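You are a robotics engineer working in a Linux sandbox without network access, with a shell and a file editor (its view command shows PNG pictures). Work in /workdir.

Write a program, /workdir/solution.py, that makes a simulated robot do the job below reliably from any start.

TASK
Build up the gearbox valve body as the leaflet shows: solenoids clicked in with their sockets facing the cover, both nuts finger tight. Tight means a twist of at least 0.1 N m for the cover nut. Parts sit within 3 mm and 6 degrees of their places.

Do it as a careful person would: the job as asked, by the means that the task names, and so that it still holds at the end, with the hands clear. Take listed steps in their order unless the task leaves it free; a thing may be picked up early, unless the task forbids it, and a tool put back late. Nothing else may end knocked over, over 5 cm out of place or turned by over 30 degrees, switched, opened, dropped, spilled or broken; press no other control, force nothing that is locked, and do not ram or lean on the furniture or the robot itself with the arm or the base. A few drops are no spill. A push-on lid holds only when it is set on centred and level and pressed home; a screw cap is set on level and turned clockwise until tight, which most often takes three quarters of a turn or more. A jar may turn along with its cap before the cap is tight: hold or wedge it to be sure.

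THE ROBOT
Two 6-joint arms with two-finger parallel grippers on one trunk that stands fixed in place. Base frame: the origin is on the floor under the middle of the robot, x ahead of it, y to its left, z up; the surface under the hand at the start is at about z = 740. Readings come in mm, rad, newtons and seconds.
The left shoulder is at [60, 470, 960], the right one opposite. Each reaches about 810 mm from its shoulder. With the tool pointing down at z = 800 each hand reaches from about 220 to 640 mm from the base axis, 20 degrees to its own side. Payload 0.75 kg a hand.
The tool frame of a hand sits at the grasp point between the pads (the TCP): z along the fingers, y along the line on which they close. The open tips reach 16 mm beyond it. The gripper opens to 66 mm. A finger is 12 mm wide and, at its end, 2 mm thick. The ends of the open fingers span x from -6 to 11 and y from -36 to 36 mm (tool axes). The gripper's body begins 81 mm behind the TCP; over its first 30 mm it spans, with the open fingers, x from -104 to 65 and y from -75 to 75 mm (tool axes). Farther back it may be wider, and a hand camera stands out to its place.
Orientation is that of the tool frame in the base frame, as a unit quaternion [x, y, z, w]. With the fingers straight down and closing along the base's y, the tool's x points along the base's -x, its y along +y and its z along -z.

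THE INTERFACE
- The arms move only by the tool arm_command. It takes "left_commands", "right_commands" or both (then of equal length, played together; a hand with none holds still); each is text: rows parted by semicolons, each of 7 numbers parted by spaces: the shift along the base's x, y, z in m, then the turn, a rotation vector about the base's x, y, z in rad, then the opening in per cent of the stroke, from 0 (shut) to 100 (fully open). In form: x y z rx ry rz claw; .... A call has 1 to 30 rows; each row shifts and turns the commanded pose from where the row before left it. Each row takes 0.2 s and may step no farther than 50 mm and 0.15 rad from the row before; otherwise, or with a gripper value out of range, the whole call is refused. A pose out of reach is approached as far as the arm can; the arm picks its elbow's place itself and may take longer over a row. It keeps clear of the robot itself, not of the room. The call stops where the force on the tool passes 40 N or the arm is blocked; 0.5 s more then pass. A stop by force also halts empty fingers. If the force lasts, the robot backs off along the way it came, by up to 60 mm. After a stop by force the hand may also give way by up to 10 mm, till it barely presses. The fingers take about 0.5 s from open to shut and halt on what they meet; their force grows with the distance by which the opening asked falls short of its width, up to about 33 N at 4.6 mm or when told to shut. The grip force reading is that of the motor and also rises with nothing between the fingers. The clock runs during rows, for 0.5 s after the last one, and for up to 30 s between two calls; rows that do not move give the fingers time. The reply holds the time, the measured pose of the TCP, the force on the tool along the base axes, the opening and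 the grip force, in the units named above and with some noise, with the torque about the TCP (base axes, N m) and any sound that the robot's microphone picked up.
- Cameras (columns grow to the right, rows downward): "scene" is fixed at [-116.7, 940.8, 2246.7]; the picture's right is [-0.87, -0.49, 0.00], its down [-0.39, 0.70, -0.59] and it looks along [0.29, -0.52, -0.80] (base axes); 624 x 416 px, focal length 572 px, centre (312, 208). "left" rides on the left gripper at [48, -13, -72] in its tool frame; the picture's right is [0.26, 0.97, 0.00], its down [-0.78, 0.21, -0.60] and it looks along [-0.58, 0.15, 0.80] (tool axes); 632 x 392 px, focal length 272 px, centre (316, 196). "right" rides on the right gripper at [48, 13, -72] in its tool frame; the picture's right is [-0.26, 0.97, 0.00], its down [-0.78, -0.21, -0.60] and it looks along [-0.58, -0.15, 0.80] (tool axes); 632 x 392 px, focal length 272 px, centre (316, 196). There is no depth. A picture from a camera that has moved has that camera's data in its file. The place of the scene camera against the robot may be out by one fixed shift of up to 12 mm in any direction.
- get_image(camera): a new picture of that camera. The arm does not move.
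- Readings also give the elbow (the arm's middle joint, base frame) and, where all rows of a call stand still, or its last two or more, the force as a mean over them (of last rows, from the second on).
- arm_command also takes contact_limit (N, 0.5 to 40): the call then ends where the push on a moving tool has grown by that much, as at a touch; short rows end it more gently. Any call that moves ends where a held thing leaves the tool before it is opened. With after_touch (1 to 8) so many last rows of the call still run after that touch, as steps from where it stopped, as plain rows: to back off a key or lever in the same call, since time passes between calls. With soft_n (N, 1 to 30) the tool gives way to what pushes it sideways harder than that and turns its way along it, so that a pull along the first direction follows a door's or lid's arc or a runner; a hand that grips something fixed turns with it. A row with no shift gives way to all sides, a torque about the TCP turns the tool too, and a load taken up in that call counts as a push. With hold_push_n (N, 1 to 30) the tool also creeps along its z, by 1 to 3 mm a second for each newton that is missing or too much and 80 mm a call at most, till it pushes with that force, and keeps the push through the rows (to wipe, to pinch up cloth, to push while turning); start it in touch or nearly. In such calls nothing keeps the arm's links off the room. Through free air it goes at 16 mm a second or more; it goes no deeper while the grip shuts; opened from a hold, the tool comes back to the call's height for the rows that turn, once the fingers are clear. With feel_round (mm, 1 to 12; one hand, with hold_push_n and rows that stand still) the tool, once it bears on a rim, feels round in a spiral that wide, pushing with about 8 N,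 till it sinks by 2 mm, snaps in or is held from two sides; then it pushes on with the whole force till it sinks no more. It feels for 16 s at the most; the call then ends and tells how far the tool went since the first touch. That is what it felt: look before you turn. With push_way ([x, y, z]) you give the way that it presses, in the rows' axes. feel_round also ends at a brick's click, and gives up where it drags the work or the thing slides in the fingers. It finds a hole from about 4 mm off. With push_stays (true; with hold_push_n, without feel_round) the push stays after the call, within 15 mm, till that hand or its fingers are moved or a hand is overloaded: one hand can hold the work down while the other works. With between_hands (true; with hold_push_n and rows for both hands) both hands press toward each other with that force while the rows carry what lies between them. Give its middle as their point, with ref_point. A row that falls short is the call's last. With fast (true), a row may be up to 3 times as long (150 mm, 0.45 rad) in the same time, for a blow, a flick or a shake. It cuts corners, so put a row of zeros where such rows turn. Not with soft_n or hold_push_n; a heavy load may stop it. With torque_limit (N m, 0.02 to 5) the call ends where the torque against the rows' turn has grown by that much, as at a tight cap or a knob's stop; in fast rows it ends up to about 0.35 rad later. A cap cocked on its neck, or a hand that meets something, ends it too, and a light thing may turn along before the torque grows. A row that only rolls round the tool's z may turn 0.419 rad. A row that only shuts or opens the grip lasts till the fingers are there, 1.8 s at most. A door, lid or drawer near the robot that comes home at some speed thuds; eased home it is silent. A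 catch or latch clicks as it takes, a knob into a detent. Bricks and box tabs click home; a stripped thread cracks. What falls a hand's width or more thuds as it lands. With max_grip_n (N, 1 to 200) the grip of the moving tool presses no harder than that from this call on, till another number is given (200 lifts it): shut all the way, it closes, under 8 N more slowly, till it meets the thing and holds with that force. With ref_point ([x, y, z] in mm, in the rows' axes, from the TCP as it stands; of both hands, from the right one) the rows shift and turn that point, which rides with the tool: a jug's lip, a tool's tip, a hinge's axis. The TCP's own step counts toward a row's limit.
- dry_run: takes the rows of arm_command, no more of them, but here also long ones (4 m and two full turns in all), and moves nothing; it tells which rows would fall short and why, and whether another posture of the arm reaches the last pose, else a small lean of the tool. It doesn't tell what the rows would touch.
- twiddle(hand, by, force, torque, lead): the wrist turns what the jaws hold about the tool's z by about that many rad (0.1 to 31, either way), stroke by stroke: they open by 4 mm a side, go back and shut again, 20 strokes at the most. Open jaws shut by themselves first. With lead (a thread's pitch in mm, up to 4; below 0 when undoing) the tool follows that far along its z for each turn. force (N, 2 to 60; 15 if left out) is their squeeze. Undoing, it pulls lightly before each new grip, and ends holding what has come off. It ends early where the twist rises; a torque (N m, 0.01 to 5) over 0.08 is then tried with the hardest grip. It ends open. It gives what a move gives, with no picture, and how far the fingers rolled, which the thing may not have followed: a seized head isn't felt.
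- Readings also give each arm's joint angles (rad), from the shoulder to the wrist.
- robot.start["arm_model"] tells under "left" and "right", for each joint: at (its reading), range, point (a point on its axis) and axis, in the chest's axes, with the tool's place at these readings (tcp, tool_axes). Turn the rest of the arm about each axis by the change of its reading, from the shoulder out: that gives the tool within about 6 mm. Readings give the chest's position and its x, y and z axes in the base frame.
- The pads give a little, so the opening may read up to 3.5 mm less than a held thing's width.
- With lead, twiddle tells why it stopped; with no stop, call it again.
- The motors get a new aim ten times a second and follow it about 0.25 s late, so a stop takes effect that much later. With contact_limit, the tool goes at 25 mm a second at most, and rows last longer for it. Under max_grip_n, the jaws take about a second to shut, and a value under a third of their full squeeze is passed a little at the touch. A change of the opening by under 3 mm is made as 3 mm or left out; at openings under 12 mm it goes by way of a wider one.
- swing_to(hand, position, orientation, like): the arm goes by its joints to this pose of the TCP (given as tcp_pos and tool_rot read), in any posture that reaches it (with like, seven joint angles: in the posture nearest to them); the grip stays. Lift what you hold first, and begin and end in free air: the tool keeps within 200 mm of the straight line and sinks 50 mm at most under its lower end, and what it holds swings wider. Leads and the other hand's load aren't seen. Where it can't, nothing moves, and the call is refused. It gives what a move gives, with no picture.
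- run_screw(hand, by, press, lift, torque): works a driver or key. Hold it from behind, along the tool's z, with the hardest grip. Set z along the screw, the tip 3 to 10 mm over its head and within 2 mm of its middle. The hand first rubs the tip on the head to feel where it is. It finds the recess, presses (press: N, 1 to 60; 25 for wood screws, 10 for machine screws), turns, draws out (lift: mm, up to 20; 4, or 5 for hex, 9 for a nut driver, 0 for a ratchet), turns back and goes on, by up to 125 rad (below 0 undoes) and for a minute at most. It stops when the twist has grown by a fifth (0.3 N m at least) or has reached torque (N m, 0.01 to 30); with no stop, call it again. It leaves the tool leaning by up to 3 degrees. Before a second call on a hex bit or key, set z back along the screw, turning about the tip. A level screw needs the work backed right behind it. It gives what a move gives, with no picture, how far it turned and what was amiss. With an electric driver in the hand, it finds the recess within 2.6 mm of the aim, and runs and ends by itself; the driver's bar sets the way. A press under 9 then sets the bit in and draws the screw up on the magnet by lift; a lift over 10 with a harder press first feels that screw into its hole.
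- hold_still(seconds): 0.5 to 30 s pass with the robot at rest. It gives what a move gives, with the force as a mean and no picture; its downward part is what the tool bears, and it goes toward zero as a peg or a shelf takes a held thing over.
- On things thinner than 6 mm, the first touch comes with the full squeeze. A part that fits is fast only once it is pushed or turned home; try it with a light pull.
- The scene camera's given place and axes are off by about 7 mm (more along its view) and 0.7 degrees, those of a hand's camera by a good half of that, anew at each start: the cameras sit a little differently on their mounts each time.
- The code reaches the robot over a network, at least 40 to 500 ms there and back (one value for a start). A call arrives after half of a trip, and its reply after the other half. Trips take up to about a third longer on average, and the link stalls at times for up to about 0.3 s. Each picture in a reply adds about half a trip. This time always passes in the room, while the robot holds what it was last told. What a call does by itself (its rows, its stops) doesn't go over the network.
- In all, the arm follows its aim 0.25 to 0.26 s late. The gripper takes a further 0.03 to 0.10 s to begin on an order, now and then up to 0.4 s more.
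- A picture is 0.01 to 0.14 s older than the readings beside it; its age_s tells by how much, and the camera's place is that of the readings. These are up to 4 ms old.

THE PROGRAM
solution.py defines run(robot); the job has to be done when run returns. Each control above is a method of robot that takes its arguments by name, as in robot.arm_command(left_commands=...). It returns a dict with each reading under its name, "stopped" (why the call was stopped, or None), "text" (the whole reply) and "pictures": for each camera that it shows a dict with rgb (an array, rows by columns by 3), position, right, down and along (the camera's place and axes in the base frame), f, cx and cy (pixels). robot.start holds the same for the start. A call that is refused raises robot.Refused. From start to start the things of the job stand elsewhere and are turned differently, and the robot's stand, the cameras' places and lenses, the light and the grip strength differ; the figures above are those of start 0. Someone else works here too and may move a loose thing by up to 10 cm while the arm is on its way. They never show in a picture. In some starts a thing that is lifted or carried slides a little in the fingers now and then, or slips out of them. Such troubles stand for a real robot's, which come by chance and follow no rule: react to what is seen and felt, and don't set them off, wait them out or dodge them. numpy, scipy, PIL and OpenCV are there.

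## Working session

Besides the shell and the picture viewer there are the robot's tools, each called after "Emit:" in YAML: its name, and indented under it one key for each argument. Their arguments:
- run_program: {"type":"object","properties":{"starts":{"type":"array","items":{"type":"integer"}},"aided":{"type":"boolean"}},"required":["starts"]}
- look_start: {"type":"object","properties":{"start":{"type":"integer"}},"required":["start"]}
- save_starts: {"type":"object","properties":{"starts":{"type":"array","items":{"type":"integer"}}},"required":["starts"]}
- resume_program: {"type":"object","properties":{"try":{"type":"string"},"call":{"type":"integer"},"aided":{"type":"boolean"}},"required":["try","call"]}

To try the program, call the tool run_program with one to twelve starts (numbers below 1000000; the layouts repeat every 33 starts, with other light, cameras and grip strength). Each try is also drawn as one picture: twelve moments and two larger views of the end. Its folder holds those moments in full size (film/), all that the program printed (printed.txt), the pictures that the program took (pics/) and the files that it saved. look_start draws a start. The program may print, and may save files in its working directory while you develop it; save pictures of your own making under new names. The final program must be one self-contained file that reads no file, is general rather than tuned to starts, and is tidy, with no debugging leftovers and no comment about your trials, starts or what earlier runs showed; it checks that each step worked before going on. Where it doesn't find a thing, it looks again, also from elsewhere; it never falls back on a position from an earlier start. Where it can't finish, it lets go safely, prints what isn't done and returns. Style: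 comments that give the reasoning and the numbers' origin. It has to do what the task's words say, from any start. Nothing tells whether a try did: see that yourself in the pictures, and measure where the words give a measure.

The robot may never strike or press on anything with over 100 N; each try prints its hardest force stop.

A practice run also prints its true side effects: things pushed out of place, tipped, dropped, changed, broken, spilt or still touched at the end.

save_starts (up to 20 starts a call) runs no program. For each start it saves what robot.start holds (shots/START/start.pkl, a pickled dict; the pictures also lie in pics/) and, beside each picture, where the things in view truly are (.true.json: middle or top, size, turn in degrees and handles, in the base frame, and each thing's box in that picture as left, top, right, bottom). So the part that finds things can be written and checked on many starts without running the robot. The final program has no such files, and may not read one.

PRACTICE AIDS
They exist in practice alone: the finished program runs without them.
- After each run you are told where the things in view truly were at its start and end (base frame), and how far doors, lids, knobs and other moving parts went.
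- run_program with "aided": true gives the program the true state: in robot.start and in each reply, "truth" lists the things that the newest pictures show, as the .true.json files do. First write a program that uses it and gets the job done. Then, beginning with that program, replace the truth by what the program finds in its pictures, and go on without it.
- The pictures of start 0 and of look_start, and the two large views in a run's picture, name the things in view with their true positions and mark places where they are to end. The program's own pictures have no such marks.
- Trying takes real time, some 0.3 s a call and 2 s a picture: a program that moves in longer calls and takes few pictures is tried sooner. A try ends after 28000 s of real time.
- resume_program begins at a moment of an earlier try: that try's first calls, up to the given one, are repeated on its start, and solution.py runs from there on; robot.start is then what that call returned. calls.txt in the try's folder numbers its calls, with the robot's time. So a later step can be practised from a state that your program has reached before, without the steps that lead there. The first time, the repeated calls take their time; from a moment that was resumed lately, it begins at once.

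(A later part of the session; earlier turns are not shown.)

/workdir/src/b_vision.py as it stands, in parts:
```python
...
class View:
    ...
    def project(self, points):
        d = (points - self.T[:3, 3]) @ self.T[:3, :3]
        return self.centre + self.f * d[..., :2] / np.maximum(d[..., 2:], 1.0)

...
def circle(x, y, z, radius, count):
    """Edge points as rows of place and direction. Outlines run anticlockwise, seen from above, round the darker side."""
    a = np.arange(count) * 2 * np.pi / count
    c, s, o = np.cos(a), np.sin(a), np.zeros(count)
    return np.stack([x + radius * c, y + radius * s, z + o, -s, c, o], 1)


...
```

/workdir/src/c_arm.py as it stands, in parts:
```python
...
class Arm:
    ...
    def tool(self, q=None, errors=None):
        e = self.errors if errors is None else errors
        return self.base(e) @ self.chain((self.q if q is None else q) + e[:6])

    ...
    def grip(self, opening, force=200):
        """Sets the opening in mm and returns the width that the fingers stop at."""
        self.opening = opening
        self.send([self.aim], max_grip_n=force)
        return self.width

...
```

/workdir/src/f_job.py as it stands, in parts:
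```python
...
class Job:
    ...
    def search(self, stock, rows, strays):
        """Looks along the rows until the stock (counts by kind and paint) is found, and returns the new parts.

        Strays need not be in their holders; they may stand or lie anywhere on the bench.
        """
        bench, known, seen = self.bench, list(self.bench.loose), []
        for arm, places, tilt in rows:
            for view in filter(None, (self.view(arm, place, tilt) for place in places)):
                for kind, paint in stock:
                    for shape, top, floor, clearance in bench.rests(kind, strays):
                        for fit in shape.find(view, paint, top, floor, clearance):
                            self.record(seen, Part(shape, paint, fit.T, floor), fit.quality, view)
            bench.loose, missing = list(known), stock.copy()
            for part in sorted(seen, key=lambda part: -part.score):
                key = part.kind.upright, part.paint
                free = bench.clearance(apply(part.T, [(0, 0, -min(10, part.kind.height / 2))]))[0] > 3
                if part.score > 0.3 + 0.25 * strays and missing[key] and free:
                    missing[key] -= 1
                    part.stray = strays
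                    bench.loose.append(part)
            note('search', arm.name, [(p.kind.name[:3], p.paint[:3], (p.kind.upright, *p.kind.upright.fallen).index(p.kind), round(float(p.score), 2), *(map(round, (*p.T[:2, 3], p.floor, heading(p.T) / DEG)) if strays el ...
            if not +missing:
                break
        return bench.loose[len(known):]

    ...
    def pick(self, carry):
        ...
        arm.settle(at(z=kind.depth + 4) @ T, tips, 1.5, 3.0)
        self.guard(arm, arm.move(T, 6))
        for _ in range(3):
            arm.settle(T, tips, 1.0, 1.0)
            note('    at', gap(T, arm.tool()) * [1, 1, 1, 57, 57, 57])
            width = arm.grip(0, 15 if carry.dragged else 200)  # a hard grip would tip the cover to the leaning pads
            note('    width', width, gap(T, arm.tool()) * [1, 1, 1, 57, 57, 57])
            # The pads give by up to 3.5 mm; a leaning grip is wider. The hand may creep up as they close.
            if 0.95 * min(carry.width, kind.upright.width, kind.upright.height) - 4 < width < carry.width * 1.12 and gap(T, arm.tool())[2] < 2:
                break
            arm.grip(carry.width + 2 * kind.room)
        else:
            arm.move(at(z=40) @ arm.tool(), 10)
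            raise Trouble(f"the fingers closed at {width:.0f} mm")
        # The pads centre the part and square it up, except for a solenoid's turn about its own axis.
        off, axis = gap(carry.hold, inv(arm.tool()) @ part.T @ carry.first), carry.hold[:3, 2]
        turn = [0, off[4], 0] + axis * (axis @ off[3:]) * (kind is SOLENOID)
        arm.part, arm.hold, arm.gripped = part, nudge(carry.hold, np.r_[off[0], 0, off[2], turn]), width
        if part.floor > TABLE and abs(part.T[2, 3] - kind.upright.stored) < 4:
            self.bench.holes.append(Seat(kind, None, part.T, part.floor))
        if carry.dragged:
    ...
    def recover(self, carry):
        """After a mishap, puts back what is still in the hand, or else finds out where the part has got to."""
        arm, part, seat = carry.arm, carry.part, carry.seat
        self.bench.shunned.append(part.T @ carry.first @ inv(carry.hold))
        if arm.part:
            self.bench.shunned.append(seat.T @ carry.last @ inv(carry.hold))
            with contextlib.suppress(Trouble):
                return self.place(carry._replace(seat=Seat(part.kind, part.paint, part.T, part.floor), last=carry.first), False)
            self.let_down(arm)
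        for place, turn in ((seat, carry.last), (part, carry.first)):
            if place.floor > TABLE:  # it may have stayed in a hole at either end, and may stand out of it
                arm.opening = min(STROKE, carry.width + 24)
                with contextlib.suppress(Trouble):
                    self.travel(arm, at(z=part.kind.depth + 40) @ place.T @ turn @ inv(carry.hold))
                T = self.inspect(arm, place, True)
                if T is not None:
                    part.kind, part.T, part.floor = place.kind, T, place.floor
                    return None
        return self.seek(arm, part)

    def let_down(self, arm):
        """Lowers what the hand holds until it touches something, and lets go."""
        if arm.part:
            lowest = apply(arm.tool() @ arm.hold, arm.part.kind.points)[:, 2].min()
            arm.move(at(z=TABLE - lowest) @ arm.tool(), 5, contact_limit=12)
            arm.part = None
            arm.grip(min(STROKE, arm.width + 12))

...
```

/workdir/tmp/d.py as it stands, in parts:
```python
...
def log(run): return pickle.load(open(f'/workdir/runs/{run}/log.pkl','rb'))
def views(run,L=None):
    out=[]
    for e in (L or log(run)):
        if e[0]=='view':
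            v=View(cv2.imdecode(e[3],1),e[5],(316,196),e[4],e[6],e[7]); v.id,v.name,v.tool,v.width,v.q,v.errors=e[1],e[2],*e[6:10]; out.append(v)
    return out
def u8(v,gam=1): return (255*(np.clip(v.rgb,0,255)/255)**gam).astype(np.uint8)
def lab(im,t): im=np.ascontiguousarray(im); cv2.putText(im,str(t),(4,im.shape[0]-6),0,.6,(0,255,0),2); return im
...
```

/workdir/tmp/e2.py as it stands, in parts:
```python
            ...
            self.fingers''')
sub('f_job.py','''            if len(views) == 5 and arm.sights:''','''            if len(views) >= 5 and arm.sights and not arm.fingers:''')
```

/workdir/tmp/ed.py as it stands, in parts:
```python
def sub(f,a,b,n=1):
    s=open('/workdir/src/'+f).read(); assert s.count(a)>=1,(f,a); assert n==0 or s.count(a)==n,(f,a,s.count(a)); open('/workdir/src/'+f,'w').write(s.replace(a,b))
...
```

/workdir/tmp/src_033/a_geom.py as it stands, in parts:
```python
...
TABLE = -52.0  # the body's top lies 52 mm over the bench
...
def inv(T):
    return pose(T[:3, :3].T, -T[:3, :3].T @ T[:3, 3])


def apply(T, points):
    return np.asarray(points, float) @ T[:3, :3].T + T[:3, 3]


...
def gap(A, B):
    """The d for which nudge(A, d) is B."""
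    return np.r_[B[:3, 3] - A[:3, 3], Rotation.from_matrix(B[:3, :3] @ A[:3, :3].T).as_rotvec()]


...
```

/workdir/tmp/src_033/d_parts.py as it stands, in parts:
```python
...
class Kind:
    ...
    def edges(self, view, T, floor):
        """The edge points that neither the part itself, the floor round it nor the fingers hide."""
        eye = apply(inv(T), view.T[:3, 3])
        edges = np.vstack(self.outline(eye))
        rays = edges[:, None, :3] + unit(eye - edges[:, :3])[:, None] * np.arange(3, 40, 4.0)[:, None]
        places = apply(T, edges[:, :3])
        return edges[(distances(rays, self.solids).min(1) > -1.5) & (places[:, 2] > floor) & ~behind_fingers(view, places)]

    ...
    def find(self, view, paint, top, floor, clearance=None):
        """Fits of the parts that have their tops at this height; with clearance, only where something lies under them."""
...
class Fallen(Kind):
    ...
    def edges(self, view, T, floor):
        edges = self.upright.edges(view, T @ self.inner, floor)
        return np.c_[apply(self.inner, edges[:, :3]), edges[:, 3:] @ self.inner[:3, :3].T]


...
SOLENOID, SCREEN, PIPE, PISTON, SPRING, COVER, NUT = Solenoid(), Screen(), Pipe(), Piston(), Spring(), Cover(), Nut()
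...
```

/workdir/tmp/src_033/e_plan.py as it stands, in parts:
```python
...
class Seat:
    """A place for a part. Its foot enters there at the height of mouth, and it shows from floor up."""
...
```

```bash
cd /workdir; cat src/b_vision.py src/c_arm.py | cut -c1-220
```

```text
# ---------------------------------------------------------------- fitting outlines to pictures

class View:
    """A picture together with the pose of its camera (x right, y down, z along), and the hand's pose and opening."""

    def __init__(self, rgb, f, centre, T, tool, width):
        self.rgb, self.f, self.centre, self.T = rgb.astype(np.float32), f, np.array(centre) - 0.5, T
        self.tool, self.width, self.masks = tool, width, {}

    def project(self, points):
        d = (points - self.T[:3, 3]) @ self.T[:3, :3]
        return self.centre + self.f * d[..., :2] / np.maximum(d[..., 2:], 1.0)

    def shows(self, uv):
        return ((uv > 2) & (uv < np.array(self.rgb.shape[1::-1]) - 3)).all(-1)

    def plan(self, image, z, corner, size, step):
        """The image as seen from above, taken to lie at height z; rows run along x and columns along y."""
        x, y = np.meshgrid(*(c + np.arange(0, s, step) for c, s in zip(corner, size)), indexing="ij")
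        return sample(image, self.project(np.stack([x, y, np.full_like(x, z)], -1)))


def sample(image, uv):
    uv = uv.astype(np.float32)
    return cv2.remap(image, uv[..., 0], uv[..., 1], cv2.INTER_LINEAR, borderValue=(np.nan,) * 4)


def circle(x, y, z, radius, count):
    """Edge points as rows of place and direction. Outlines run anticlockwise, seen from above, round the darker side."""
    a = np.arange(count) * 2 * np.pi / count
    c, s, o = np.cos(a), np.sin(a), np.zeros(count)
    return np.stack([x + radius * c, y + radius * s, z + o, -s, c, o], 1)


def line(a, b, count):
    a, b = np.array(a, float), np.array(b, float)
    return np.c_[a + np.outer((np.arange(count) + 0.5) / count, b - a), np.tile(unit(b - a), (count, 1))]


def backwards(edges):
    return edges * [1, 1, 1, -1, -1, -1]


def edge_normals(view, T, edges):
    """Places of the edge points, their pixels, and the picture's normals towards the brighter side."""
    places = apply(T, edges[:, :3])
    uv = view.project(places)
    along = unit(view.project(places + 0.1 * edges[:, 3:] @ T[:3, :3].T) - uv)
    return places, uv, along[:, ::-1] * [-1, 1]


def find_edges(image, uv, normal, reach):
    """The offset of the best edge along each normal, to a fraction of a pixel; its slope; the level behind it.

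    In a grey image only rising edges count, in a colour image any change does.
    """
    s = np.arange(-reach - 3, reach + 3.01, 0.5)
    rays = uv[:, None] + normal[:, None] * s[:, None]
    profile = sum(sample(image, rays + k * (normal[:, ::-1] * [1, -1])[:, None]) for k in (-1, 0, 1)) / 3
    slope, peaks = np.zeros_like(profile), np.zeros(profile.shape[:2])
    slope[:, 2:-2] = np.nan_to_num(profile[:, 4:] - profile[:, :-4] + profile[:, 3:-1] - profile[:, 1:-3]) / 3
    if image.ndim == 3:
        slope, profile = np.linalg.norm(slope, axis=2), profile[..., 0]
    peaks[:, 1:-1] = slope[:, 1:-1] * (slope[:, 1:-1] >= np.maximum(slope[:, 2:], slope[:, :-2]))
    peaks[:, abs(s) > reach] = 0
    i, j = np.arange(len(uv)), np.clip((peaks * np.exp(-0.5 * (s / reach) ** 2)).argmax(1), 1, len(s) - 2)
    a, b, c = slope[i, j - 1], peaks[i, j], slope[i, j + 1]
    offset = s[j] + 0.25 * np.clip((a - c) / (a - 2 * b + c - 1e-9), -1, 1)
    return offset, b, np.nan_to_num(profile[i, np.minimum(j + 6, len(s) - 1)])


def spread(*sigmas):
    """The covariance for these standard deviations of a pose (shifts and turns, as for nudge)."""
    return np.diag(np.square(sigmas))


class Fit:
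    """The pose T of a thing, from moving its outline onto the edges in a picture.

    outline(T) gives the edge points that show, in the thing's frame, good(slope, level) tells which measured edges
    count, and cov how far the pose may be off the guess. hits is the number of points that end within a pixel of
    an edge, share their part of those in the picture.
    """

    def __init__(self, view, image, outline, good, guess, cov, reaches, start=None):
        prior = np.linalg.inv(cov)
        self.T, self.cov, self.hits, self.share = guess if start is None else start, cov, 0, 0.0
        for reach in reaches:
            edges = outline(self.T)
            if len(edges) < 6:
                self.hits, self.share = 0, 0.0
                return
            _, uv, normal = edge_normals(view, self.T, edges)
            offset, slope, level = find_edges(image, uv, normal, reach)
            shown = view.shows(uv)
            ok = good(slope, level) & shown
            target, normal = (uv + normal * offset[:, None])[ok], normal[ok]
            for _ in range(4):
                places = apply(self.T, edges[ok, :3])
                d = apply(inv(view.T), places)
                miss = ((target - view.project(places)) * normal).sum(1)
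                g = (np.c_[normal, -(normal * d[:, :2]).sum(1) / d[:, 2]] * view.f / d[:, 2:]) @ view.T[:3, :3].T
                J = np.c_[g, np.cross(places - self.T[:3, 3], g)]
                # Neighbouring points share their errors, so each counts as if it were good to one pixel only.
                weighted = J / (1 + (miss * 4 / reach) ** 2)[:, None]
                self.cov = np.linalg.inv(weighted.T @ J + prior)
                self.T = nudge(self.T, self.cov @ (weighted.T @ miss - prior @ gap(guess, self.T)))
            self.hits = int((abs(miss) < 1).sum())
            self.share = self.hits / max(shown.sum(), 20)


def body_lines():
    """The body's outline and its five printed Z-shaped channels, each 2.8 mm wide."""
    (x0, x1), y = BODY_X, BODY_Y
    edges = [line((x1, y - 12, 0), (x1, 12 - y, 0), 40), line((x0, 12 - y, 0), (x0, y - 12, 0), 40),
             line((x0 + 12, y, 0), (x1 - 12, y, 0), 24), line((x1 - 12, -y, 0), (x0 + 12, -y, 0), 24)]
    for (_, y), bend in zip(SOLENOID_HOLES, (20, 13, 6, 20, 13)):
        for a, b in (((29, y), (bend + 3, y)), ((bend, y + 3), (bend, y + 15)), ((bend - 3, y + 18), (-2, y + 18))):
            middle = line((*a, 0), (*b, 0), int(np.hypot(*np.subtract(a, b)) / 3))
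            side = np.c_[1.39 * np.cross(middle[:, 3:], [0, 0, 1]), np.zeros((len(middle), 3))]
            edges += [middle + side, backwards(middle - side)]
    return np.vstack(edges)


BODY_LINES = body_lines()
BODY_RIMS = np.vstack([circle(x, y, 0, r, int(8 + 1.5 * r)) for x, y, r in HOLES])


def body_outline(eye):
    """Only the near half of a hole's rim is sharp: the far half runs into the lit chamfer."""
    near = (unit(eye - BODY_RIMS[:, :3]) * np.cross(BODY_RIMS[:, 3:], [0, 0, 1])).sum(1) > -0.1
    return np.vstack([BODY_LINES, BODY_RIMS[near]])


def bright_edge(slope, level):
    ok = slope > 0.04 * level + 2
    return ok & (level > 0.7 * np.percentile(level[ok], 70)) if ok.any() else ok


def fit_body(view, guess, cov, reaches, hidden=None):
    """In the blue channel the grey top is much brighter than the wood, the holes and the fingers."""
    edges = body_outline(apply(inv(guess), view.T[:3, 3]))
    edges = edges[~hidden(edges[:, :3])] if hidden else edges
    return Fit(view, view.rgb[..., 2].copy(), lambda T: edges, bright_edge, guess, cov, reaches)


def search_body(view):
    """Finds the body anywhere within 350 mm of the frame's origin by its pattern of dark holes."""
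    step, corner = 2.0, np.array([-350.0, -350.0])
    top = np.nan_to_num(np.log(view.plan(np.ascontiguousarray(view.rgb[..., 2]), 0, corner, (700, 700), step) + 25), nan=4.0)
    grid = np.stack(np.meshgrid(np.arange(-100, 101, step), np.arange(-160, 161, step), indexing="ij"), -1)
    guesses = []
    for yaw in np.arange(-21, 22, 3) * DEG:
        d = np.linalg.norm((grid @ rz(yaw)[:2, :2])[:, :, None] - HOLES[:, :2], axis=3) - HOLES[:, 2]
        round_it, inside = (d > 1) & (d < 7), d < -1
        score = cv2.filter2D(top, -1, (round_it / round_it.sum((0, 1)) - inside / inside.sum((0, 1))).sum(2))
        best = np.unravel_index(score.argmax(), score.shape)
        guesses.append((score[best], at(*(corner + step * np.array(best))) @ rz(yaw)))
    guesses.sort(key=lambda g: -g[0])
    fits = [fit_body(view, T, spread(40, 40, 40, 0.15, 0.15, 0.15), (12, 8, 6, 4, 3, 2)) for _, T in guesses[:4]]
    return max(fits, key=lambda fit: fit.hits)


def finger_edges():
    """The outline of the open fingers' last 25 mm (inner edge, tip, outer edge), fitted to hand camera pictures."""
    edges = []
    for side in (-1, 1):
        a, b, c = np.array([[-0.35, 33 * side, 16.3], [9.35, 33 * side, 16.3], [9.35, 35.5 * side, 16.3]])
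        inner, outer = np.array([[-0.36, 0.10 * side, -1], [0.21, 0.42 * side, -1]])
        finger = np.vstack([line(a + 25 * inner, a + 3 * inner, 14), line(a + [1.5, 0, 0], b - [1.5, 0, 0], 10),
                            line(c + 4 * outer, c + 25 * outer, 14)])
        edges.append(finger if side < 0 else backwards(finger))
    return np.vstack(edges)


def fit_fingers(view, image):
    """The tool's pose in a view whose camera stands at its nominal place in the tool frame."""
    edges = finger_edges()
    # The fingers have a third of the bench's brightness at most; cutting that off keeps their facets from passing for edges.
    dim = np.log(np.maximum(image, 0.4 * np.percentile(image, 75) + 1)).astype(np.float32)

    def contrast(T):
        _, uv, normal = edge_normals(view, T, edges)
        return np.nansum(np.minimum(sample(dim, (uv + 3 * normal)[None]) - sample(dim, (uv - 3 * normal)[None]), 0.4))

    guess = max((at(*d) for d in itertools.product(range(-10, 11, 2), range(-10, 11, 2), range(-12, 13, 4))), key=contrast)
    # The cameras' mounts are off by some millimetres but by less than half a degree.
    return Fit(view, image, lambda T: edges, lambda slope, level: slope > 4, guess, spread(8, 8, 8, 0.007, 0.007, 0.007), (8, 5, 3, 2))


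# ---------------------------------------------------------------- one arm

# Link lengths and joint ranges, from robot.start["arm_model"]. The upper arm is cranked by CRANK.
UPPER_ARM, CRANK, FOREARM, HAND = 305.85, 0.19595, 300.0, 199.7
LONGEST_REACH = 598.0  # of the wrist; straighter than this, the elbow no longer follows well
# The wrist stays bent, as its two rolls line up at zero.
JOINT_LOW, JOINT_HIGH = np.array([[-2.85, -1.65, 0.15, -1.95, 0.14, -2.85], [2.85, 1.215, 2.85, 1.95, 2.05, 2.85]])
STIFFNESS = np.array([300.0, 280.0, 380.0, 60.0, 65.0, 60.0])  # N m / rad, roughly: torque over lag while pressing
STROKE = 66.0
# Unknowns of the calibration and how large they may be: six joint offsets, the camera's shift and turn on its
# mount, and the shift and turn of the robot's frame against the body.
SPREAD = np.array([0.002, 0.01, 0.01, 0.08, 0.08, 0.08] + [8] * 3 + [0.007] * 3 + [300, 300, 6, 0.3])


def lead(q, way):
    """How far each joint's aim must lie ahead of where it is to stop, moving up (way 1) or down (way -1).

    Friction grows with the load, so the sag and the friction of shoulder and elbow both go by the links' levers.
    The factors are fitted to slow sweeps of each joint in free air.
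    """
    a, b, c = np.sin([q[1] + CRANK, q[1] + q[2], q[1] + q[2] + q[4]])
    up = np.array([2.1, -7.4 * a - 1.7 * b, 1.1 * b - 4.4 * c, 3.0, 3.5 - 1.8 * c, 2.0])
    down = np.array([-2.1, -24.9 * a - 19.7 * b - 2.5 * c, -15.1 * b - 5.0 * c, -3.0, -3.5 - 1.8 * c, -2.0])
    return np.where(way > 0, up, down) / 1000


def eased(length, pace):
    """Fractions of a way, one for each row, that start and end gently and step about pace at the most."""
    count = max(1, int(np.ceil(1.4 * length / pace)))
    u = np.arange(1, count + 1) / count
    return 0.75 * (1 - np.cos(np.pi * u)) / 2 + 0.25 * u


class Arm:
    """An arm with its hand camera. Poses are the true ones in the body's frame; q are joint readings.

    The readings are off by a constant angle in each joint, so these are worked out from pictures of the body.
    """

    def __init__(self, robot, name):
        self.robot, self.name, self.side = robot, name, (-1 if name == "left" else 1)
        self.shoulder = np.array([60.0, -470.0 * self.side, 960.0])
        self.mount = rz(15 * DEG * self.side) @ at(51, 0, -72.3) @ ry(-36.7 * DEG) @ rz(np.pi / 2)
        self.rest = at(-170, -30 - 400 * self.side, 210) @ pointing(0)  # out of the other arm's way
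        self.errors, self.sights, self.fingers, self.tint = np.zeros(16), [], None, np.ones(3)
        self.shift = np.zeros(3)  # a correction of the calibration that holds until the hand travels on
        self.way, self.trim, self.opening, self.parked = np.ones(6), np.zeros(6), STROKE, False
        self.part, self.hold, self.gripped = None, None, 0.0  # what the hand holds, its pose in the tool frame, its width
        self.snapped = False  # whether a snap has been heard since this was last cleared
        self.partner, self.synced = self, False  # the other arm; whether aim is exactly the commanded pose
        self.read(robot.start)
        self.aim, self.home = self.q.copy(), self.q.copy()

    # -- kinematics

    def links(self, q):
        """The frames after each joint, in the robot's frame."""
        s, frames, T = self.side, [], at(*self.shoulder)
        for step in (rz(s * q[0]), ry(q[1] + CRANK), at(z=UPPER_ARM) @ ry(q[2] - CRANK), at(z=FOREARM) @ rz(s * q[3]),
                     ry(q[4]), rz(s * q[5]) @ at(z=HAND)):
            T = T @ step
            frames.append(T)
        return frames

    def chain(self, q):
        return self.links(q)[-1]

    def unchain(self, T, longest=np.inf):
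        """The joint angles for a pose in the robot's frame, and the distance from shoulder to wrist that it needs."""
        w = T[:3, 3] - HAND * T[:3, 2] - self.shoulder
        waist, reach = np.arctan2(w[1], w[0]), np.linalg.norm(w)
        bend = np.arccos(np.clip((min(reach, longest) ** 2 - UPPER_ARM ** 2 - FOREARM ** 2) / (2 * UPPER_ARM * FOREARM), -1, 1))
        lift = np.arctan2(np.hypot(w[0], w[1]), w[2]) - np.arctan2(FOREARM * np.sin(bend), UPPER_ARM + FOREARM * np.cos(bend))
        M = (rz(waist) @ ry(lift + bend))[:3, :3].T @ T[:3, :3]
        return np.array([self.side * waist, lift - CRANK, bend + CRANK, self.side * np.arctan2(M[1, 2], M[0, 2]),
                         np.arccos(np.clip(M[2, 2], -1, 1)), self.side * np.arctan2(M[2, 1], -M[2, 0])]), reach

    def base(self, errors=None):
        """The robot's frame in that of the body, which stands about 490 mm ahead with its top at 792 mm."""
        e = self.errors if errors is None else errors
        return at(*(e[12:15] + self.shift)) @ rz(e[15]) @ at(-490, -30, -792)

    def tool(self, q=None, errors=None):
        e = self.errors if errors is None else errors
        return self.base(e) @ self.chain((self.q if q is None else q) + e[:6])

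    def camera(self, errors=None):
        """The camera's pose in the tool frame."""
        return nudge(self.mount, (self.errors if errors is None else errors)[6:12])

    def joints(self, T):
        q, reach = self.unchain(inv(self.base()) @ T, LONGEST_REACH)
        return q - self.errors[:6], reach

    def reaches(self, T):
        q, reach = self.joints(T)
        return reach < LONGEST_REACH and q[4] > 0.3 and (q > JOINT_LOW).all() and (q < JOINT_HIGH).all()

    def outward(self, point):
        """The azimuth from the shoulder to a point."""
        d = np.asarray(point)[:2] - apply(self.base(), self.shoulder)[:2]
        return np.arctan2(d[1], d[0])

    def tipped(self, T, point):
        """T, tipped about the point by up to 4 degrees where that spares the arm its last 20 mm of reach."""
        out = self.outward(point)
        tip = np.clip((self.joints(T)[1] - 578) / HAND, 0, 4 * DEG)
        return at(*point) @ rz(out) @ ry(-tip) @ rz(-out) @ inv(at(*point)) @ T

    def foot(self):
        """The middle of the held part's foot, in the tool frame."""
        return apply(self.hold @ self.part.kind.inner, (0, 0, -self.part.kind.upright.height))

    def jacobian(self, point):
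        """Shift of a point that rides on the tool, and the tool's turn, for each joint's turn."""
        frames = [self.base() @ T for T in self.links(self.q + self.errors[:6])]
        axes = [T[:3, k] * (self.side if k == 2 else 1) for T, k in zip(frames, (2, 1, 1, 2, 1, 2))]
        return np.array([np.r_[np.cross(a, point - T[:3, 3]), a] for a, T in zip(axes, frames)]).T

    # -- moving

    def read(self, reply):
        self.reply = reply
        self.snapped |= "snap" in reply.get("text", "")
        self.q = self.unchain(pose(Rotation.from_quat(reply[self.name + "_tool_rot"]).as_matrix(), reply[self.name + "_tcp_pos"]))[0]
        self.width = reply[self.name + "_opening"]

    def swing(self, T):
        """Goes to T in free air. Unlike rows, this also tells exactly what the commanded pose is."""
        q = self.joints(T)[0]
        self.way = np.sign(q - self.q)
        self.aim = q + lead(q, self.way)
        A = self.chain(self.aim)
        self.read(self.robot.swing_to(hand=self.name, position=A[:3, 3].tolist(),
                                      orientation=Rotation.from_matrix(A[:3, :3]).as_quat().tolist()))
        self.synced = True
        return self.went()

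    def go_home(self):
        if self.parked:
            self.swing(self.tool(self.home))

    def went(self):
        """Whether the last call ran through. A stop resets the commanded poses of both arms to where they then are."""
        stopped = self.reply["stopped"] or "out of reach" in self.reply["text"]
        if stopped:
            self.aim, self.synced, self.partner.synced = self.q.copy(), False, False
        if self.part and self.width < self.gripped / 2:
            self.part, self.synced = None, False
            raise Trouble("it slipped out of the fingers")
        return not stopped

    def sync(self):
        if not self.synced:
            with contextlib.suppress(self.robot.Refused):
                self.swing(self.tool())

    def rows(self, a, b):
        """Rows from one joint aim to another, within the limits of 50 mm and 0.15 rad a row (0.419 for a pure roll)."""
        d = gap(self.chain(a), self.chain(b))
        most = 0.41 if (a[:5] == b[:5]).all() else 0.145
        if np.linalg.norm(d[:3]) < 48 and np.linalg.norm(d[3:]) < most and abs(b - a).max() < 0.5:
            return [d / [1000, 1000, 1000, 1, 1, 1]]
        return self.rows(a, (a + b) / 2) + self.rows((a + b) / 2, b)

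    def send(self, aims, **options):
        """Plays joint aims as rows. Returns False where the robot stopped them or fell short."""
        claw = np.clip(100 * self.opening / STROKE, 0, 100)
        rows = [row for a, b in zip([self.aim] + aims, aims) for row in self.rows(a, b)]
        for first in range(0, len(rows), 30):
            text = ";".join(" ".join(f"{v:.6f}" for v in (*row, claw)) for row in rows[first:first + 30])
            self.read(self.robot.arm_command(**{self.name + "_commands": text}, **options))
            if not self.went():
                return False
        self.aim = aims[-1]
        return True

    def follow(self, path, extra=0.0, **options):
        """Moves through joint readings, each aim set ahead by the friction and sag to be expected."""
        aims, last = [], self.q
        for q in path:
            moving = abs(q - last) > 0.0015
            self.way, last = np.where(moving, np.sign(q - last), self.way), np.where(moving, q, last)
            aims.append(q + lead(q, self.way) + self.trim + extra)
        return self.send(aims, **options)

    def line(self, start, end, pace):
        d = gap(start, end)
        return [self.joints(nudge(start, u * d))[0] for u in eased(max(np.linalg.norm(d[:3]), 250 * np.linalg.norm(d[3:])), pace)]

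    def arc(self, start, end, pace):
        """A way that is straight in the joints, and so stays within reach."""
        a, b = self.joints(start)[0], self.joints(end)[0]
        length = max(np.linalg.norm(gap(start, end)[:3]), 250 * abs(b - a).max())
        return [a + u * (b - a) for u in eased(length, pace)]

    def move(self, T, pace=25.0, **options):
        return self.follow(self.line(self.tool(), T, pace), **options)

    def settle(self, T, point=(0, 0, 0), tolerance=0.7, height=1.5):
        """Corrects until the point (tool frame) is within tolerance sideways and within height of where T puts it.

        Each move scatters by about half a millimetre, and by more far out, so the tolerances widen with each try.
        """
        for ease in 1.12 ** np.arange(12):
            now = self.tool()
            miss = np.r_[apply(T, point) - apply(now, point), gap(now, T)[3:]]
            if max(np.hypot(*miss[:2]) / tolerance, abs(miss[2]) / height, np.linalg.norm(miss[3:]) / 0.02) < ease:
                return True
            # Damped, since the aims scatter by some mrad in a way that hardly moves the tool.
            J = self.jacobian(apply(now, point)) * np.array([1, 1, 0.5, 60, 60, 60])[:, None]
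            step = np.linalg.solve(J.T @ J + 50.0 ** 2 * np.eye(6), J.T @ (miss * [1, 1, 0.5, 60, 60, 60]))
            self.way = np.where(abs(step) > [0.0005, 0.002, 0.001, 0.001, 0.001, 0.002], np.sign(step), self.way)
            self.trim = np.clip(self.trim + 0.5 * step, -0.03, 0.03)
            q = self.joints(T)[0]
            if not self.send([q + lead(q, self.way) + self.trim]):
                break
        return False

    def slide(self, T, start, end, point, most):
        """Moves T's height from start to end while a part in the hand runs in its hole through the point.

        An aim that runs ahead of a soft arm also pushes sideways and wedges the part. So each step is short and
        begins where the hand has got to, and where it sticks a straight force is added, up to most newtons.
        """
        way, force = np.sign(end - start), 0.0
        for _ in range(12):
            here = gap(T, self.tool())[2]
            if way * (end - here) < 2.5:
                return True
            there = here + np.clip(end - here, -12, 12)
            went = self.follow(self.line(at(z=here) @ T, at(z=there) @ T, 5), self.give(point, -way * force))
            stuck = way * (gap(T, self.tool())[2] - here) < 0.3 * abs(there - here)
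            note('      slide', here, there, force, gap(T, self.tool())[:3], np.array(self.reply[self.name + '_wrist_force']))
            if not went or stuck and force >= most:
                break
            force = min(most, force + 5) if stuck else max(0.0, force - 5)
        return False

    def roll(self, angle, pace=0.4, **options):
        """Turns the last joint alone to this reading."""
        angles = np.linspace(self.aim[5], angle, 2 + int(abs(angle - self.aim[5]) / pace))[1:]
        return self.send([np.r_[self.aim[:5], a] for a in angles], **options)

    def grip(self, opening, force=200):
        """Sets the opening in mm and returns the width that the fingers stop at."""
        self.opening = opening
        self.send([self.aim], max_grip_n=force)
        return self.width

    def give(self, point, force):
        """How far the joints give under a downward push of this force at the point."""
        return self.jacobian(np.array(point, float))[:3].T @ [0, 0, -force] / 1000 / STIFFNESS

    def press(self, T, point, force):
        q = self.joints(T)[0]
        return self.send([q + lead(q, self.way) + self.trim + self.give(point, force)] * 2)

    def relax(self):
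        """Takes the push off, so that the hand stays put when it lets go."""
        self.send([self.q + (lead(self.q, np.ones(6)) + lead(self.q, -np.ones(6))) / 2 + self.trim])

    # -- looking

    def look(self):
        picture = self.robot.get_image(camera=self.name)["pictures"][self.name]
        return View(picture["rgb"] / self.tint, picture["f"], (picture["cx"], picture["cy"]), self.tool() @ self.camera(), self.tool(), self.width)

    def facing(self, point, attitude, distance, row=110.0):
        """The tool pose with this attitude that shows the point in that picture row, which the fingers leave free."""
        ray = unit(np.array([0, (row - 196) / 272, 1]))
        return at(*(np.array(point) - apply(attitude @ self.camera(), distance * ray))) @ attitude

    def learn(self, view, fit):
        """Takes a sight of the body into the calibration and moves the view to where it then stands."""
        # The readings are good to about 0.25 mm and 1.2 mrad at the tool.
        lever = np.eye(6)
        lever[:3, 3:] = np.cross(np.eye(3), fit.T[:3, 3] - self.tool()[:3, 3]).T
        cov = 0.3 * fit.cov + lever @ np.diag([0.25 ** 2] * 3 + [0.0012 ** 2] * 3) @ lever.T
        seen, below = inv(view.T) @ fit.T, np.r_[view.tool[:2, 3], 0]
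        self.sights.append((self.q.copy(), seen, np.linalg.cholesky(np.linalg.inv(cov)).T))
        self.calibrate()
        # The offsets are no longer constant once the elbow is within 35 degrees of straight.
        miss = (below - apply(self.tool() @ self.camera() @ seen, below)) * [1, 1, 0]
        if self.q[2] - CRANK < 35 * DEG and np.linalg.norm(miss) > 1.5:
            self.shift = miss
        view.tool, view.T = self.tool(), self.tool() @ self.camera()

    def calibrate(self):
        def misses(x):
            e = x * SPREAD
            camera = self.camera(e)
            out = [x] + [weight @ gap(np.eye(4), self.tool(q, e) @ camera @ seen) for q, seen, weight in self.sights[-30:]]
            if self.fingers:
                out.append(self.fingers[1] @ gap(np.eye(4), camera @ self.fingers[0]))
            return np.concatenate(out)

        self.shift = np.zeros(3)
        self.errors = least_squares(misses, self.errors / SPREAD, loss="soft_l1", f_scale=2.0, x_scale="jac", max_nfev=12).x * SPREAD

    def learn_fingers(self, views):
        """Finds the camera's place against the open fingers, which alone stay dark in all of the views."""
        view = views[-1]
        view = View(view.rgb, view.f, view.centre + 0.5, self.mount, np.eye(4), STROKE)
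        fit = fit_fingers(view, np.median([v.rgb.max(2) for v in views], 0).astype(np.float32))
        if fit.share > 0.88:
            self.fingers = (inv(self.mount) @ fit.T, np.linalg.cholesky(np.linalg.inv(0.3 * fit.cov)).T)
            self.calibrate()

    def learn_tint(self, views):
        """The body's top is neutral grey, which tells the camera's colour cast."""
        places = np.array(list(itertools.product(range(-15, 35, 5), range(-60, 120, 5), [0])), float)
        colours = np.vstack([sample(view.rgb, view.project(places)[None])[0] for view in views])
        colours = colours[colours.sum(1) > np.nanmedian(colours.sum(1))]
        self.tint = np.median(colours / colours.mean(1, keepdims=True), 0)
```

```bash
cd /workdir/tmp; cat d.py; cat > fp.py <<'E'
from d import *
run='034_start63'
V=[v for v in views(run,[e for e in log(run) if e[0]=='view' and e[2]=='right' and e[1]<110])]
print([v.id for v in V])
ims=[]
for v in V:
    fits=PIPE.find(v,'brass',PIPE.stored,PIPE.floor)
    fs=[(f.T[:2,3].round(),round(float(f.quality),2)) for f in fits if f.quality>.3]
    if fs:
        print(v.id,fs)
        im=u8(v,1)
        for f in fits:
            if f.quality>.3:
                for p in v.project(apply(f.T,PIPE.edges(v,f.T,PIPE.floor)[:,:3])): cv2.circle(im,tuple(np.round(p).astype(int).tolist()),0,(255,0,255),-1)
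        ims.append(lab(im,v.id))
ims=ims[-6:]
if len(ims)%2: ims.append(0*ims[0])
cv2.imwrite('a.png',np.vstack([np.hstack(ims[i:i+2]) for i in range(0,len(ims),2)])[...,::-1])
E
OMP_NUM_THREADS=1 python3 fp.py
```

```text
import sys,pickle,time,glob
for _f in sorted(glob.glob('/workdir/src/[a-h]_*.py')): exec(compile(open(_f).read(),_f,'exec'))
np.set_printoptions(suppress=True,linewidth=200,precision=2)
from v import grid,plot
def log(run): return pickle.load(open(f'/workdir/runs/{run}/log.pkl','rb'))
def views(run,L=None):
    out=[]
    for e in (L or log(run)):
        if e[0]=='view':
            v=View(cv2.imdecode(e[3],1),e[5],(316,196),e[4],e[6],e[7]); v.id,v.name,v.tool,v.width,v.q,v.errors=e[1],e[2],*e[6:10]; out.append(v)
    return out
def u8(v,gam=1): return (255*(np.clip(v.rgb,0,255)/255)**gam).astype(np.uint8)
def lab(im,t): im=np.ascontiguousarray(im); cv2.putText(im,str(t),(4,im.shape[0]-6),0,.6,(0,255,0),2); return im
def dots(im,uv,s=1,c=(0,255,0)):
    for p in uv:
        if np.isfinite(p).all() and abs(p).max()<5000: cv2.circle(im,tuple(np.round(((p+.5)*s-.5)*8).astype(int)),6,c,-1,cv2.LINE_AA,3)
def balance(V):
    for name in ('left','right'):
        g=np.stack(np.meshgrid(np.arange(-15,35,5.),np.arange(-60,120,5.)),-1).reshape(-1,2); P=np.c_[g,0*g[:,0]]
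        c=np.vstack([sample(v.rgb,v.project(P)[None])[0] for v in V[:16] if v.name==name]); c=c[np.isfinite(c[:,0])]; c=c[c.sum(1)>np.percentile(c.sum(1),50)]
        w=np.median(c/c.mean(1,keepdims=True),0).astype(np.float32)
        for v in V:
            if v.name==name: v.rgb=v.rgb/w
    return V
def crop(v,K,T,floor=-1e9,txt='',z=4,h=150,gam=.8):
    c=v.project(apply(T,(0,0,-K.height/3))); M=np.array([[z,0,h-z*c[0]],[0,z,h-z*c[1]]]); im=cv2.warpAffine(u8(v,gam),M,(2*h,2*h),flags=cv2.INTER_CUBIC)
    e=K.edges(v,T,floor)
    if len(e): dots(im,(v.project(apply(T,e[:,:3]))-c)*z+h)
    cv2.putText(im,txt,(2,12),0,.45,(255,255,255),1); return im
[33, 35, 37, 39, 41, 43, 45, 47, 49, 51, 53, 55, 57, 59, 61, 63, 65, 67, 69, 71, 101]
33 [(array([-170.,  193.]), 0.37), (array([  54., -240.]), 0.3)]
37 [(array([-76., 160.]), 0.37)]
49 [(array([-180., -319.]), 0.61), (array([-203., -285.]), 0.36)]
51 [(array([-177., -316.]), 0.37)]
57 [(array([ 305., -154.]), 0.6)]
59 [(array([ 302., -134.]), 0.52)]
61 [(array([-181., -320.]), 0.71), (array([-190., -280.]), 0.56)]
67 [(array([ 301., -158.]), 0.51)]
69 [(array([ 307., -137.]), 0.53), (array([332.,  45.]), 0.38)]
71 [(array([ 309., -157.]), 0.65)]
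101 [(array([373.,  41.]), 0.64)]
```

View /workdir/tmp/a.png

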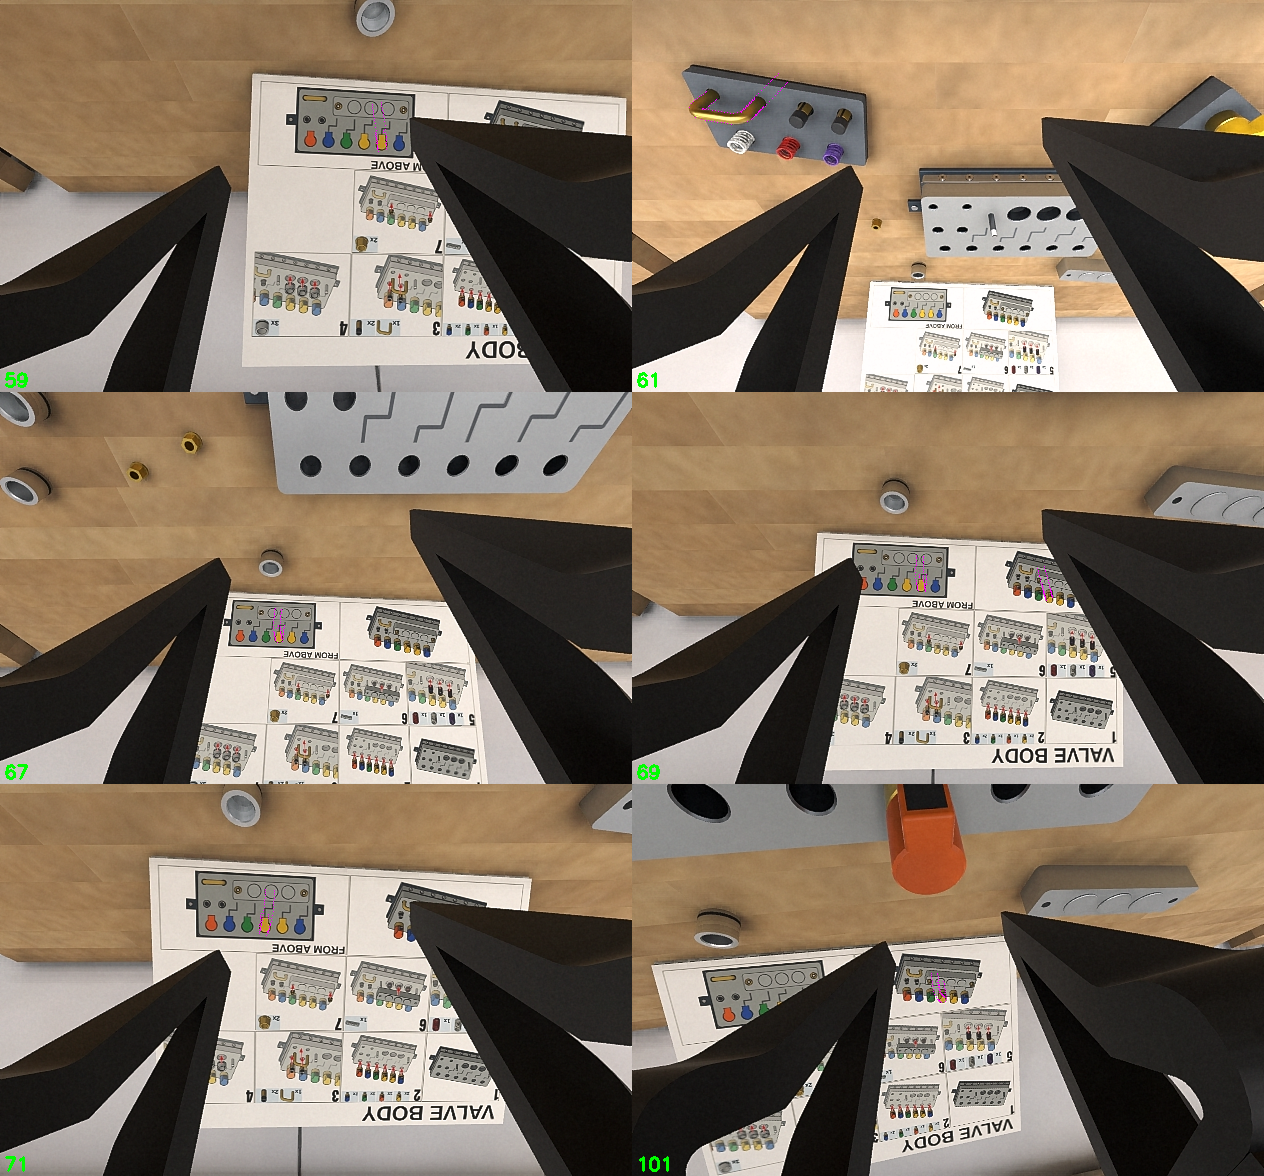

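```bash
cd /workdir/tmp; cp -r ../src src_034; cat > e1.py <<'E'
from ed import *
sub('f_job.py', """                if part.score > 0.3 + 0.25 * strays and missing[key] and free:
""", """                # Parts that share a holder, which is 170 mm long at most, stand close together.
                middle = np.median([other.T[:2, 3] for other in seen if other.floor == part.floor and other.score >= part.score], 0)
                apart = not strays and part.floor > TABLE and np.linalg.norm(part.T[:2, 3] - middle) > 150
                if part.score > 0.3 + 0.25 * strays and missing[key] and free and not apart:
""")
sub('f_job.py', """            if 0.95 * min(carry.width, kind.upright.width, kind.upright.height) - 4 < width < carry.width * 1.12 and gap(T, arm.tool())[2] < 2:
                break
            arm.grip(carry.width + 2 * kind.room)
        else:
""", """            least, most = 0.95 * min(carry.width, kind.upright.width, kind.upright.height) - 4, carry.width * (1.22 if carry.dragged else 1.12)
            if least < width < most and gap(T, arm.tool())[2] < 2:
                break
            arm.grip(carry.width + 2 * kind.room)
        else:
            if width < 2:
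                self.bench.doubted.append(copy.copy(part))
""")
sub('f_job.py', """        self.bench.shunned.append(part.T @ carry.first @ inv(carry.hold))
        if arm.part:
            self.bench.shunned.append(seat.T @ carry.last @ inv(carry.hold))
            with contextlib.suppress(Trouble):
                return self.place(carry._replace(seat=Seat(part.kind, part.paint, part.T, part.floor), last=carry.first), False)
            self.let_down(arm)
        for place, turn in ((seat, carry.last), (part, carry.first)):
            if place.floor > TABLE:  # it may have stayed in a hole at either end, and may stand out of it
""", """        start = Seat(part.kind, part.paint, part.T, part.floor)
        self.bench.shunned.append(start.T @ carry.first @ inv(carry.hold))
        if arm.part:
            self.bench.shunned.append(seat.T @ carry.last @ inv(carry.hold))
            with contextlib.suppress(Trouble):
                return self.place(carry._replace(seat=start, last=carry.first), False)
            self.let_down(arm)
        for place, turn in ((seat, carry.last), (start, carry.first)):
            if not place.flat:  # it may have stayed in a hole at either end, and may stand out of it
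""")
E
python3 e1.py; cat ed.py; cat sum.sh; cat build.sh; grep -n "tight?" ../runs/034_start66/notes.txt; for d in ../runs/03[34]*; do echo $d $(grep -h "tight?" $d/notes.txt | awk '{print $(NF-2), $(NF-1), $NF, "|"}'); done
```

```text
def sub(f,a,b,n=1):
    s=open('/workdir/src/'+f).read(); assert s.count(a)>=1,(f,a); assert n==0 or s.count(a)==n,(f,a,s.count(a)); open('/workdir/src/'+f,'w').write(s.replace(a,b))
def span(f,a,b,new):
    s=open('/workdir/src/'+f).read(); i=s.index(a); j=s.index(b,i) if b else len(s); open('/workdir/src/'+f,'w').write(s[:i]+new+s[j:])
#!/bin/bash
for d in /workdir/runs/$1_*; do echo "== ${d##*/} snaps $(grep -c snap $d/notes.txt) tamps $(grep -c '  tamp' $d/notes.txt) tight $(grep 'tight?' $d/notes.txt | sed 's/.*, \([-0-9.]*\)\].*/\1/' | tr '\n' ' ')"; awk '/^[a-z]+ [a-z]+ (left|right)/{w=$1" "$2" "$3" "$4} /ASTRAY/{print "   ",w,$0}' $d/notes.txt | cut -c1-100; done
#!/bin/bash
cd /workdir/src; cat [a-h]_*.py $1 z_dev.py > ../solution.py; python3 -m py_compile ../solution.py; rm -rf ../__pycache__
413:    tight? -1.3 [0.03, 0.0, 0.15] 12.7 12.0
449:    tight? -1.29 [-0.04, 0.12, 0.24] 13.0 12.2
../runs/033_start43 0.22] 12.9 12.2 | 0.21] 13.1 12.2 |
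../runs/033_start44 0.23] 12.6 12.2 | 0.29] 12.9 12.2 |
../runs/033_start45 0.21] 12.9 12.2 | 0.23] 12.9 12.2 |
../runs/033_start46 0.32] 12.4 12.0 | 0.23] 12.4 12.0 |
../runs/033_start47 0.25] 13.0 12.2 | 0.17] 12.8 12.2 | 0.13] 11.4 13.8 | 0.05] 8.6 14.7 | 0.11] 11.2 13.8 | 0.21] 13.0 13.8 | 0.23] 13.6 13.8 |
../runs/033_start48 0.32] 12.5 12.2 | 0.28] 12.5 12.2 |
../runs/033_start49 0.24] 12.8 12.1 | 0.36] 13.0 12.4 |
../runs/033_start50 0.29] 12.6 12.0 | 0.28] 12.6 12.0 |
../runs/033_start51 0.2] 12.6 12.1 | 0.18] 13.0 12.3 |
../runs/033_start52 0.28] 12.6 12.0 | 0.28] 12.6 12.0 |
../runs/033_start53 0.22] 13.1 12.4 | 0.19] 13.0 12.2 |
../runs/033_start54 0.27] 12.5 12.2 | 0.24] 12.8 12.2 |
../runs/034_start55
../runs/034_start56 0.31] 12.9 12.2 | 0.24] 12.5 11.9 |
../runs/034_start57 0.2] 12.7 12.2 | 0.22] 13.2 12.4 |
../runs/034_start58 0.35] 12.5 12.0 | 0.33] 12.8 12.1 |
../runs/034_start59 0.29] 12.6 12.1 | 0.28] 12.9 12.1 |
../runs/034_start60 0.28] 12.7 12.1 | 0.3] 12.7 12.1 |
../runs/034_start61 0.29] 12.4 12.2 | 0.24] 12.7 12.2 |
../runs/034_start62 0.18] 12.9 12.2 | 0.27] 13.3 13.9 |
../runs/034_start63 0.33] 12.6 11.9 | 0.37] 15.0 15.0 |
../runs/034_start64 0.27] 12.8 12.1 | 0.24] 13.0 12.1 |
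../runs/034_start65 0.25] 12.6 12.2 | 0.22] 13.0 12.2 |
../runs/034_start66 0.15] 12.7 12.0 | 0.24] 13.0 12.2 |
```

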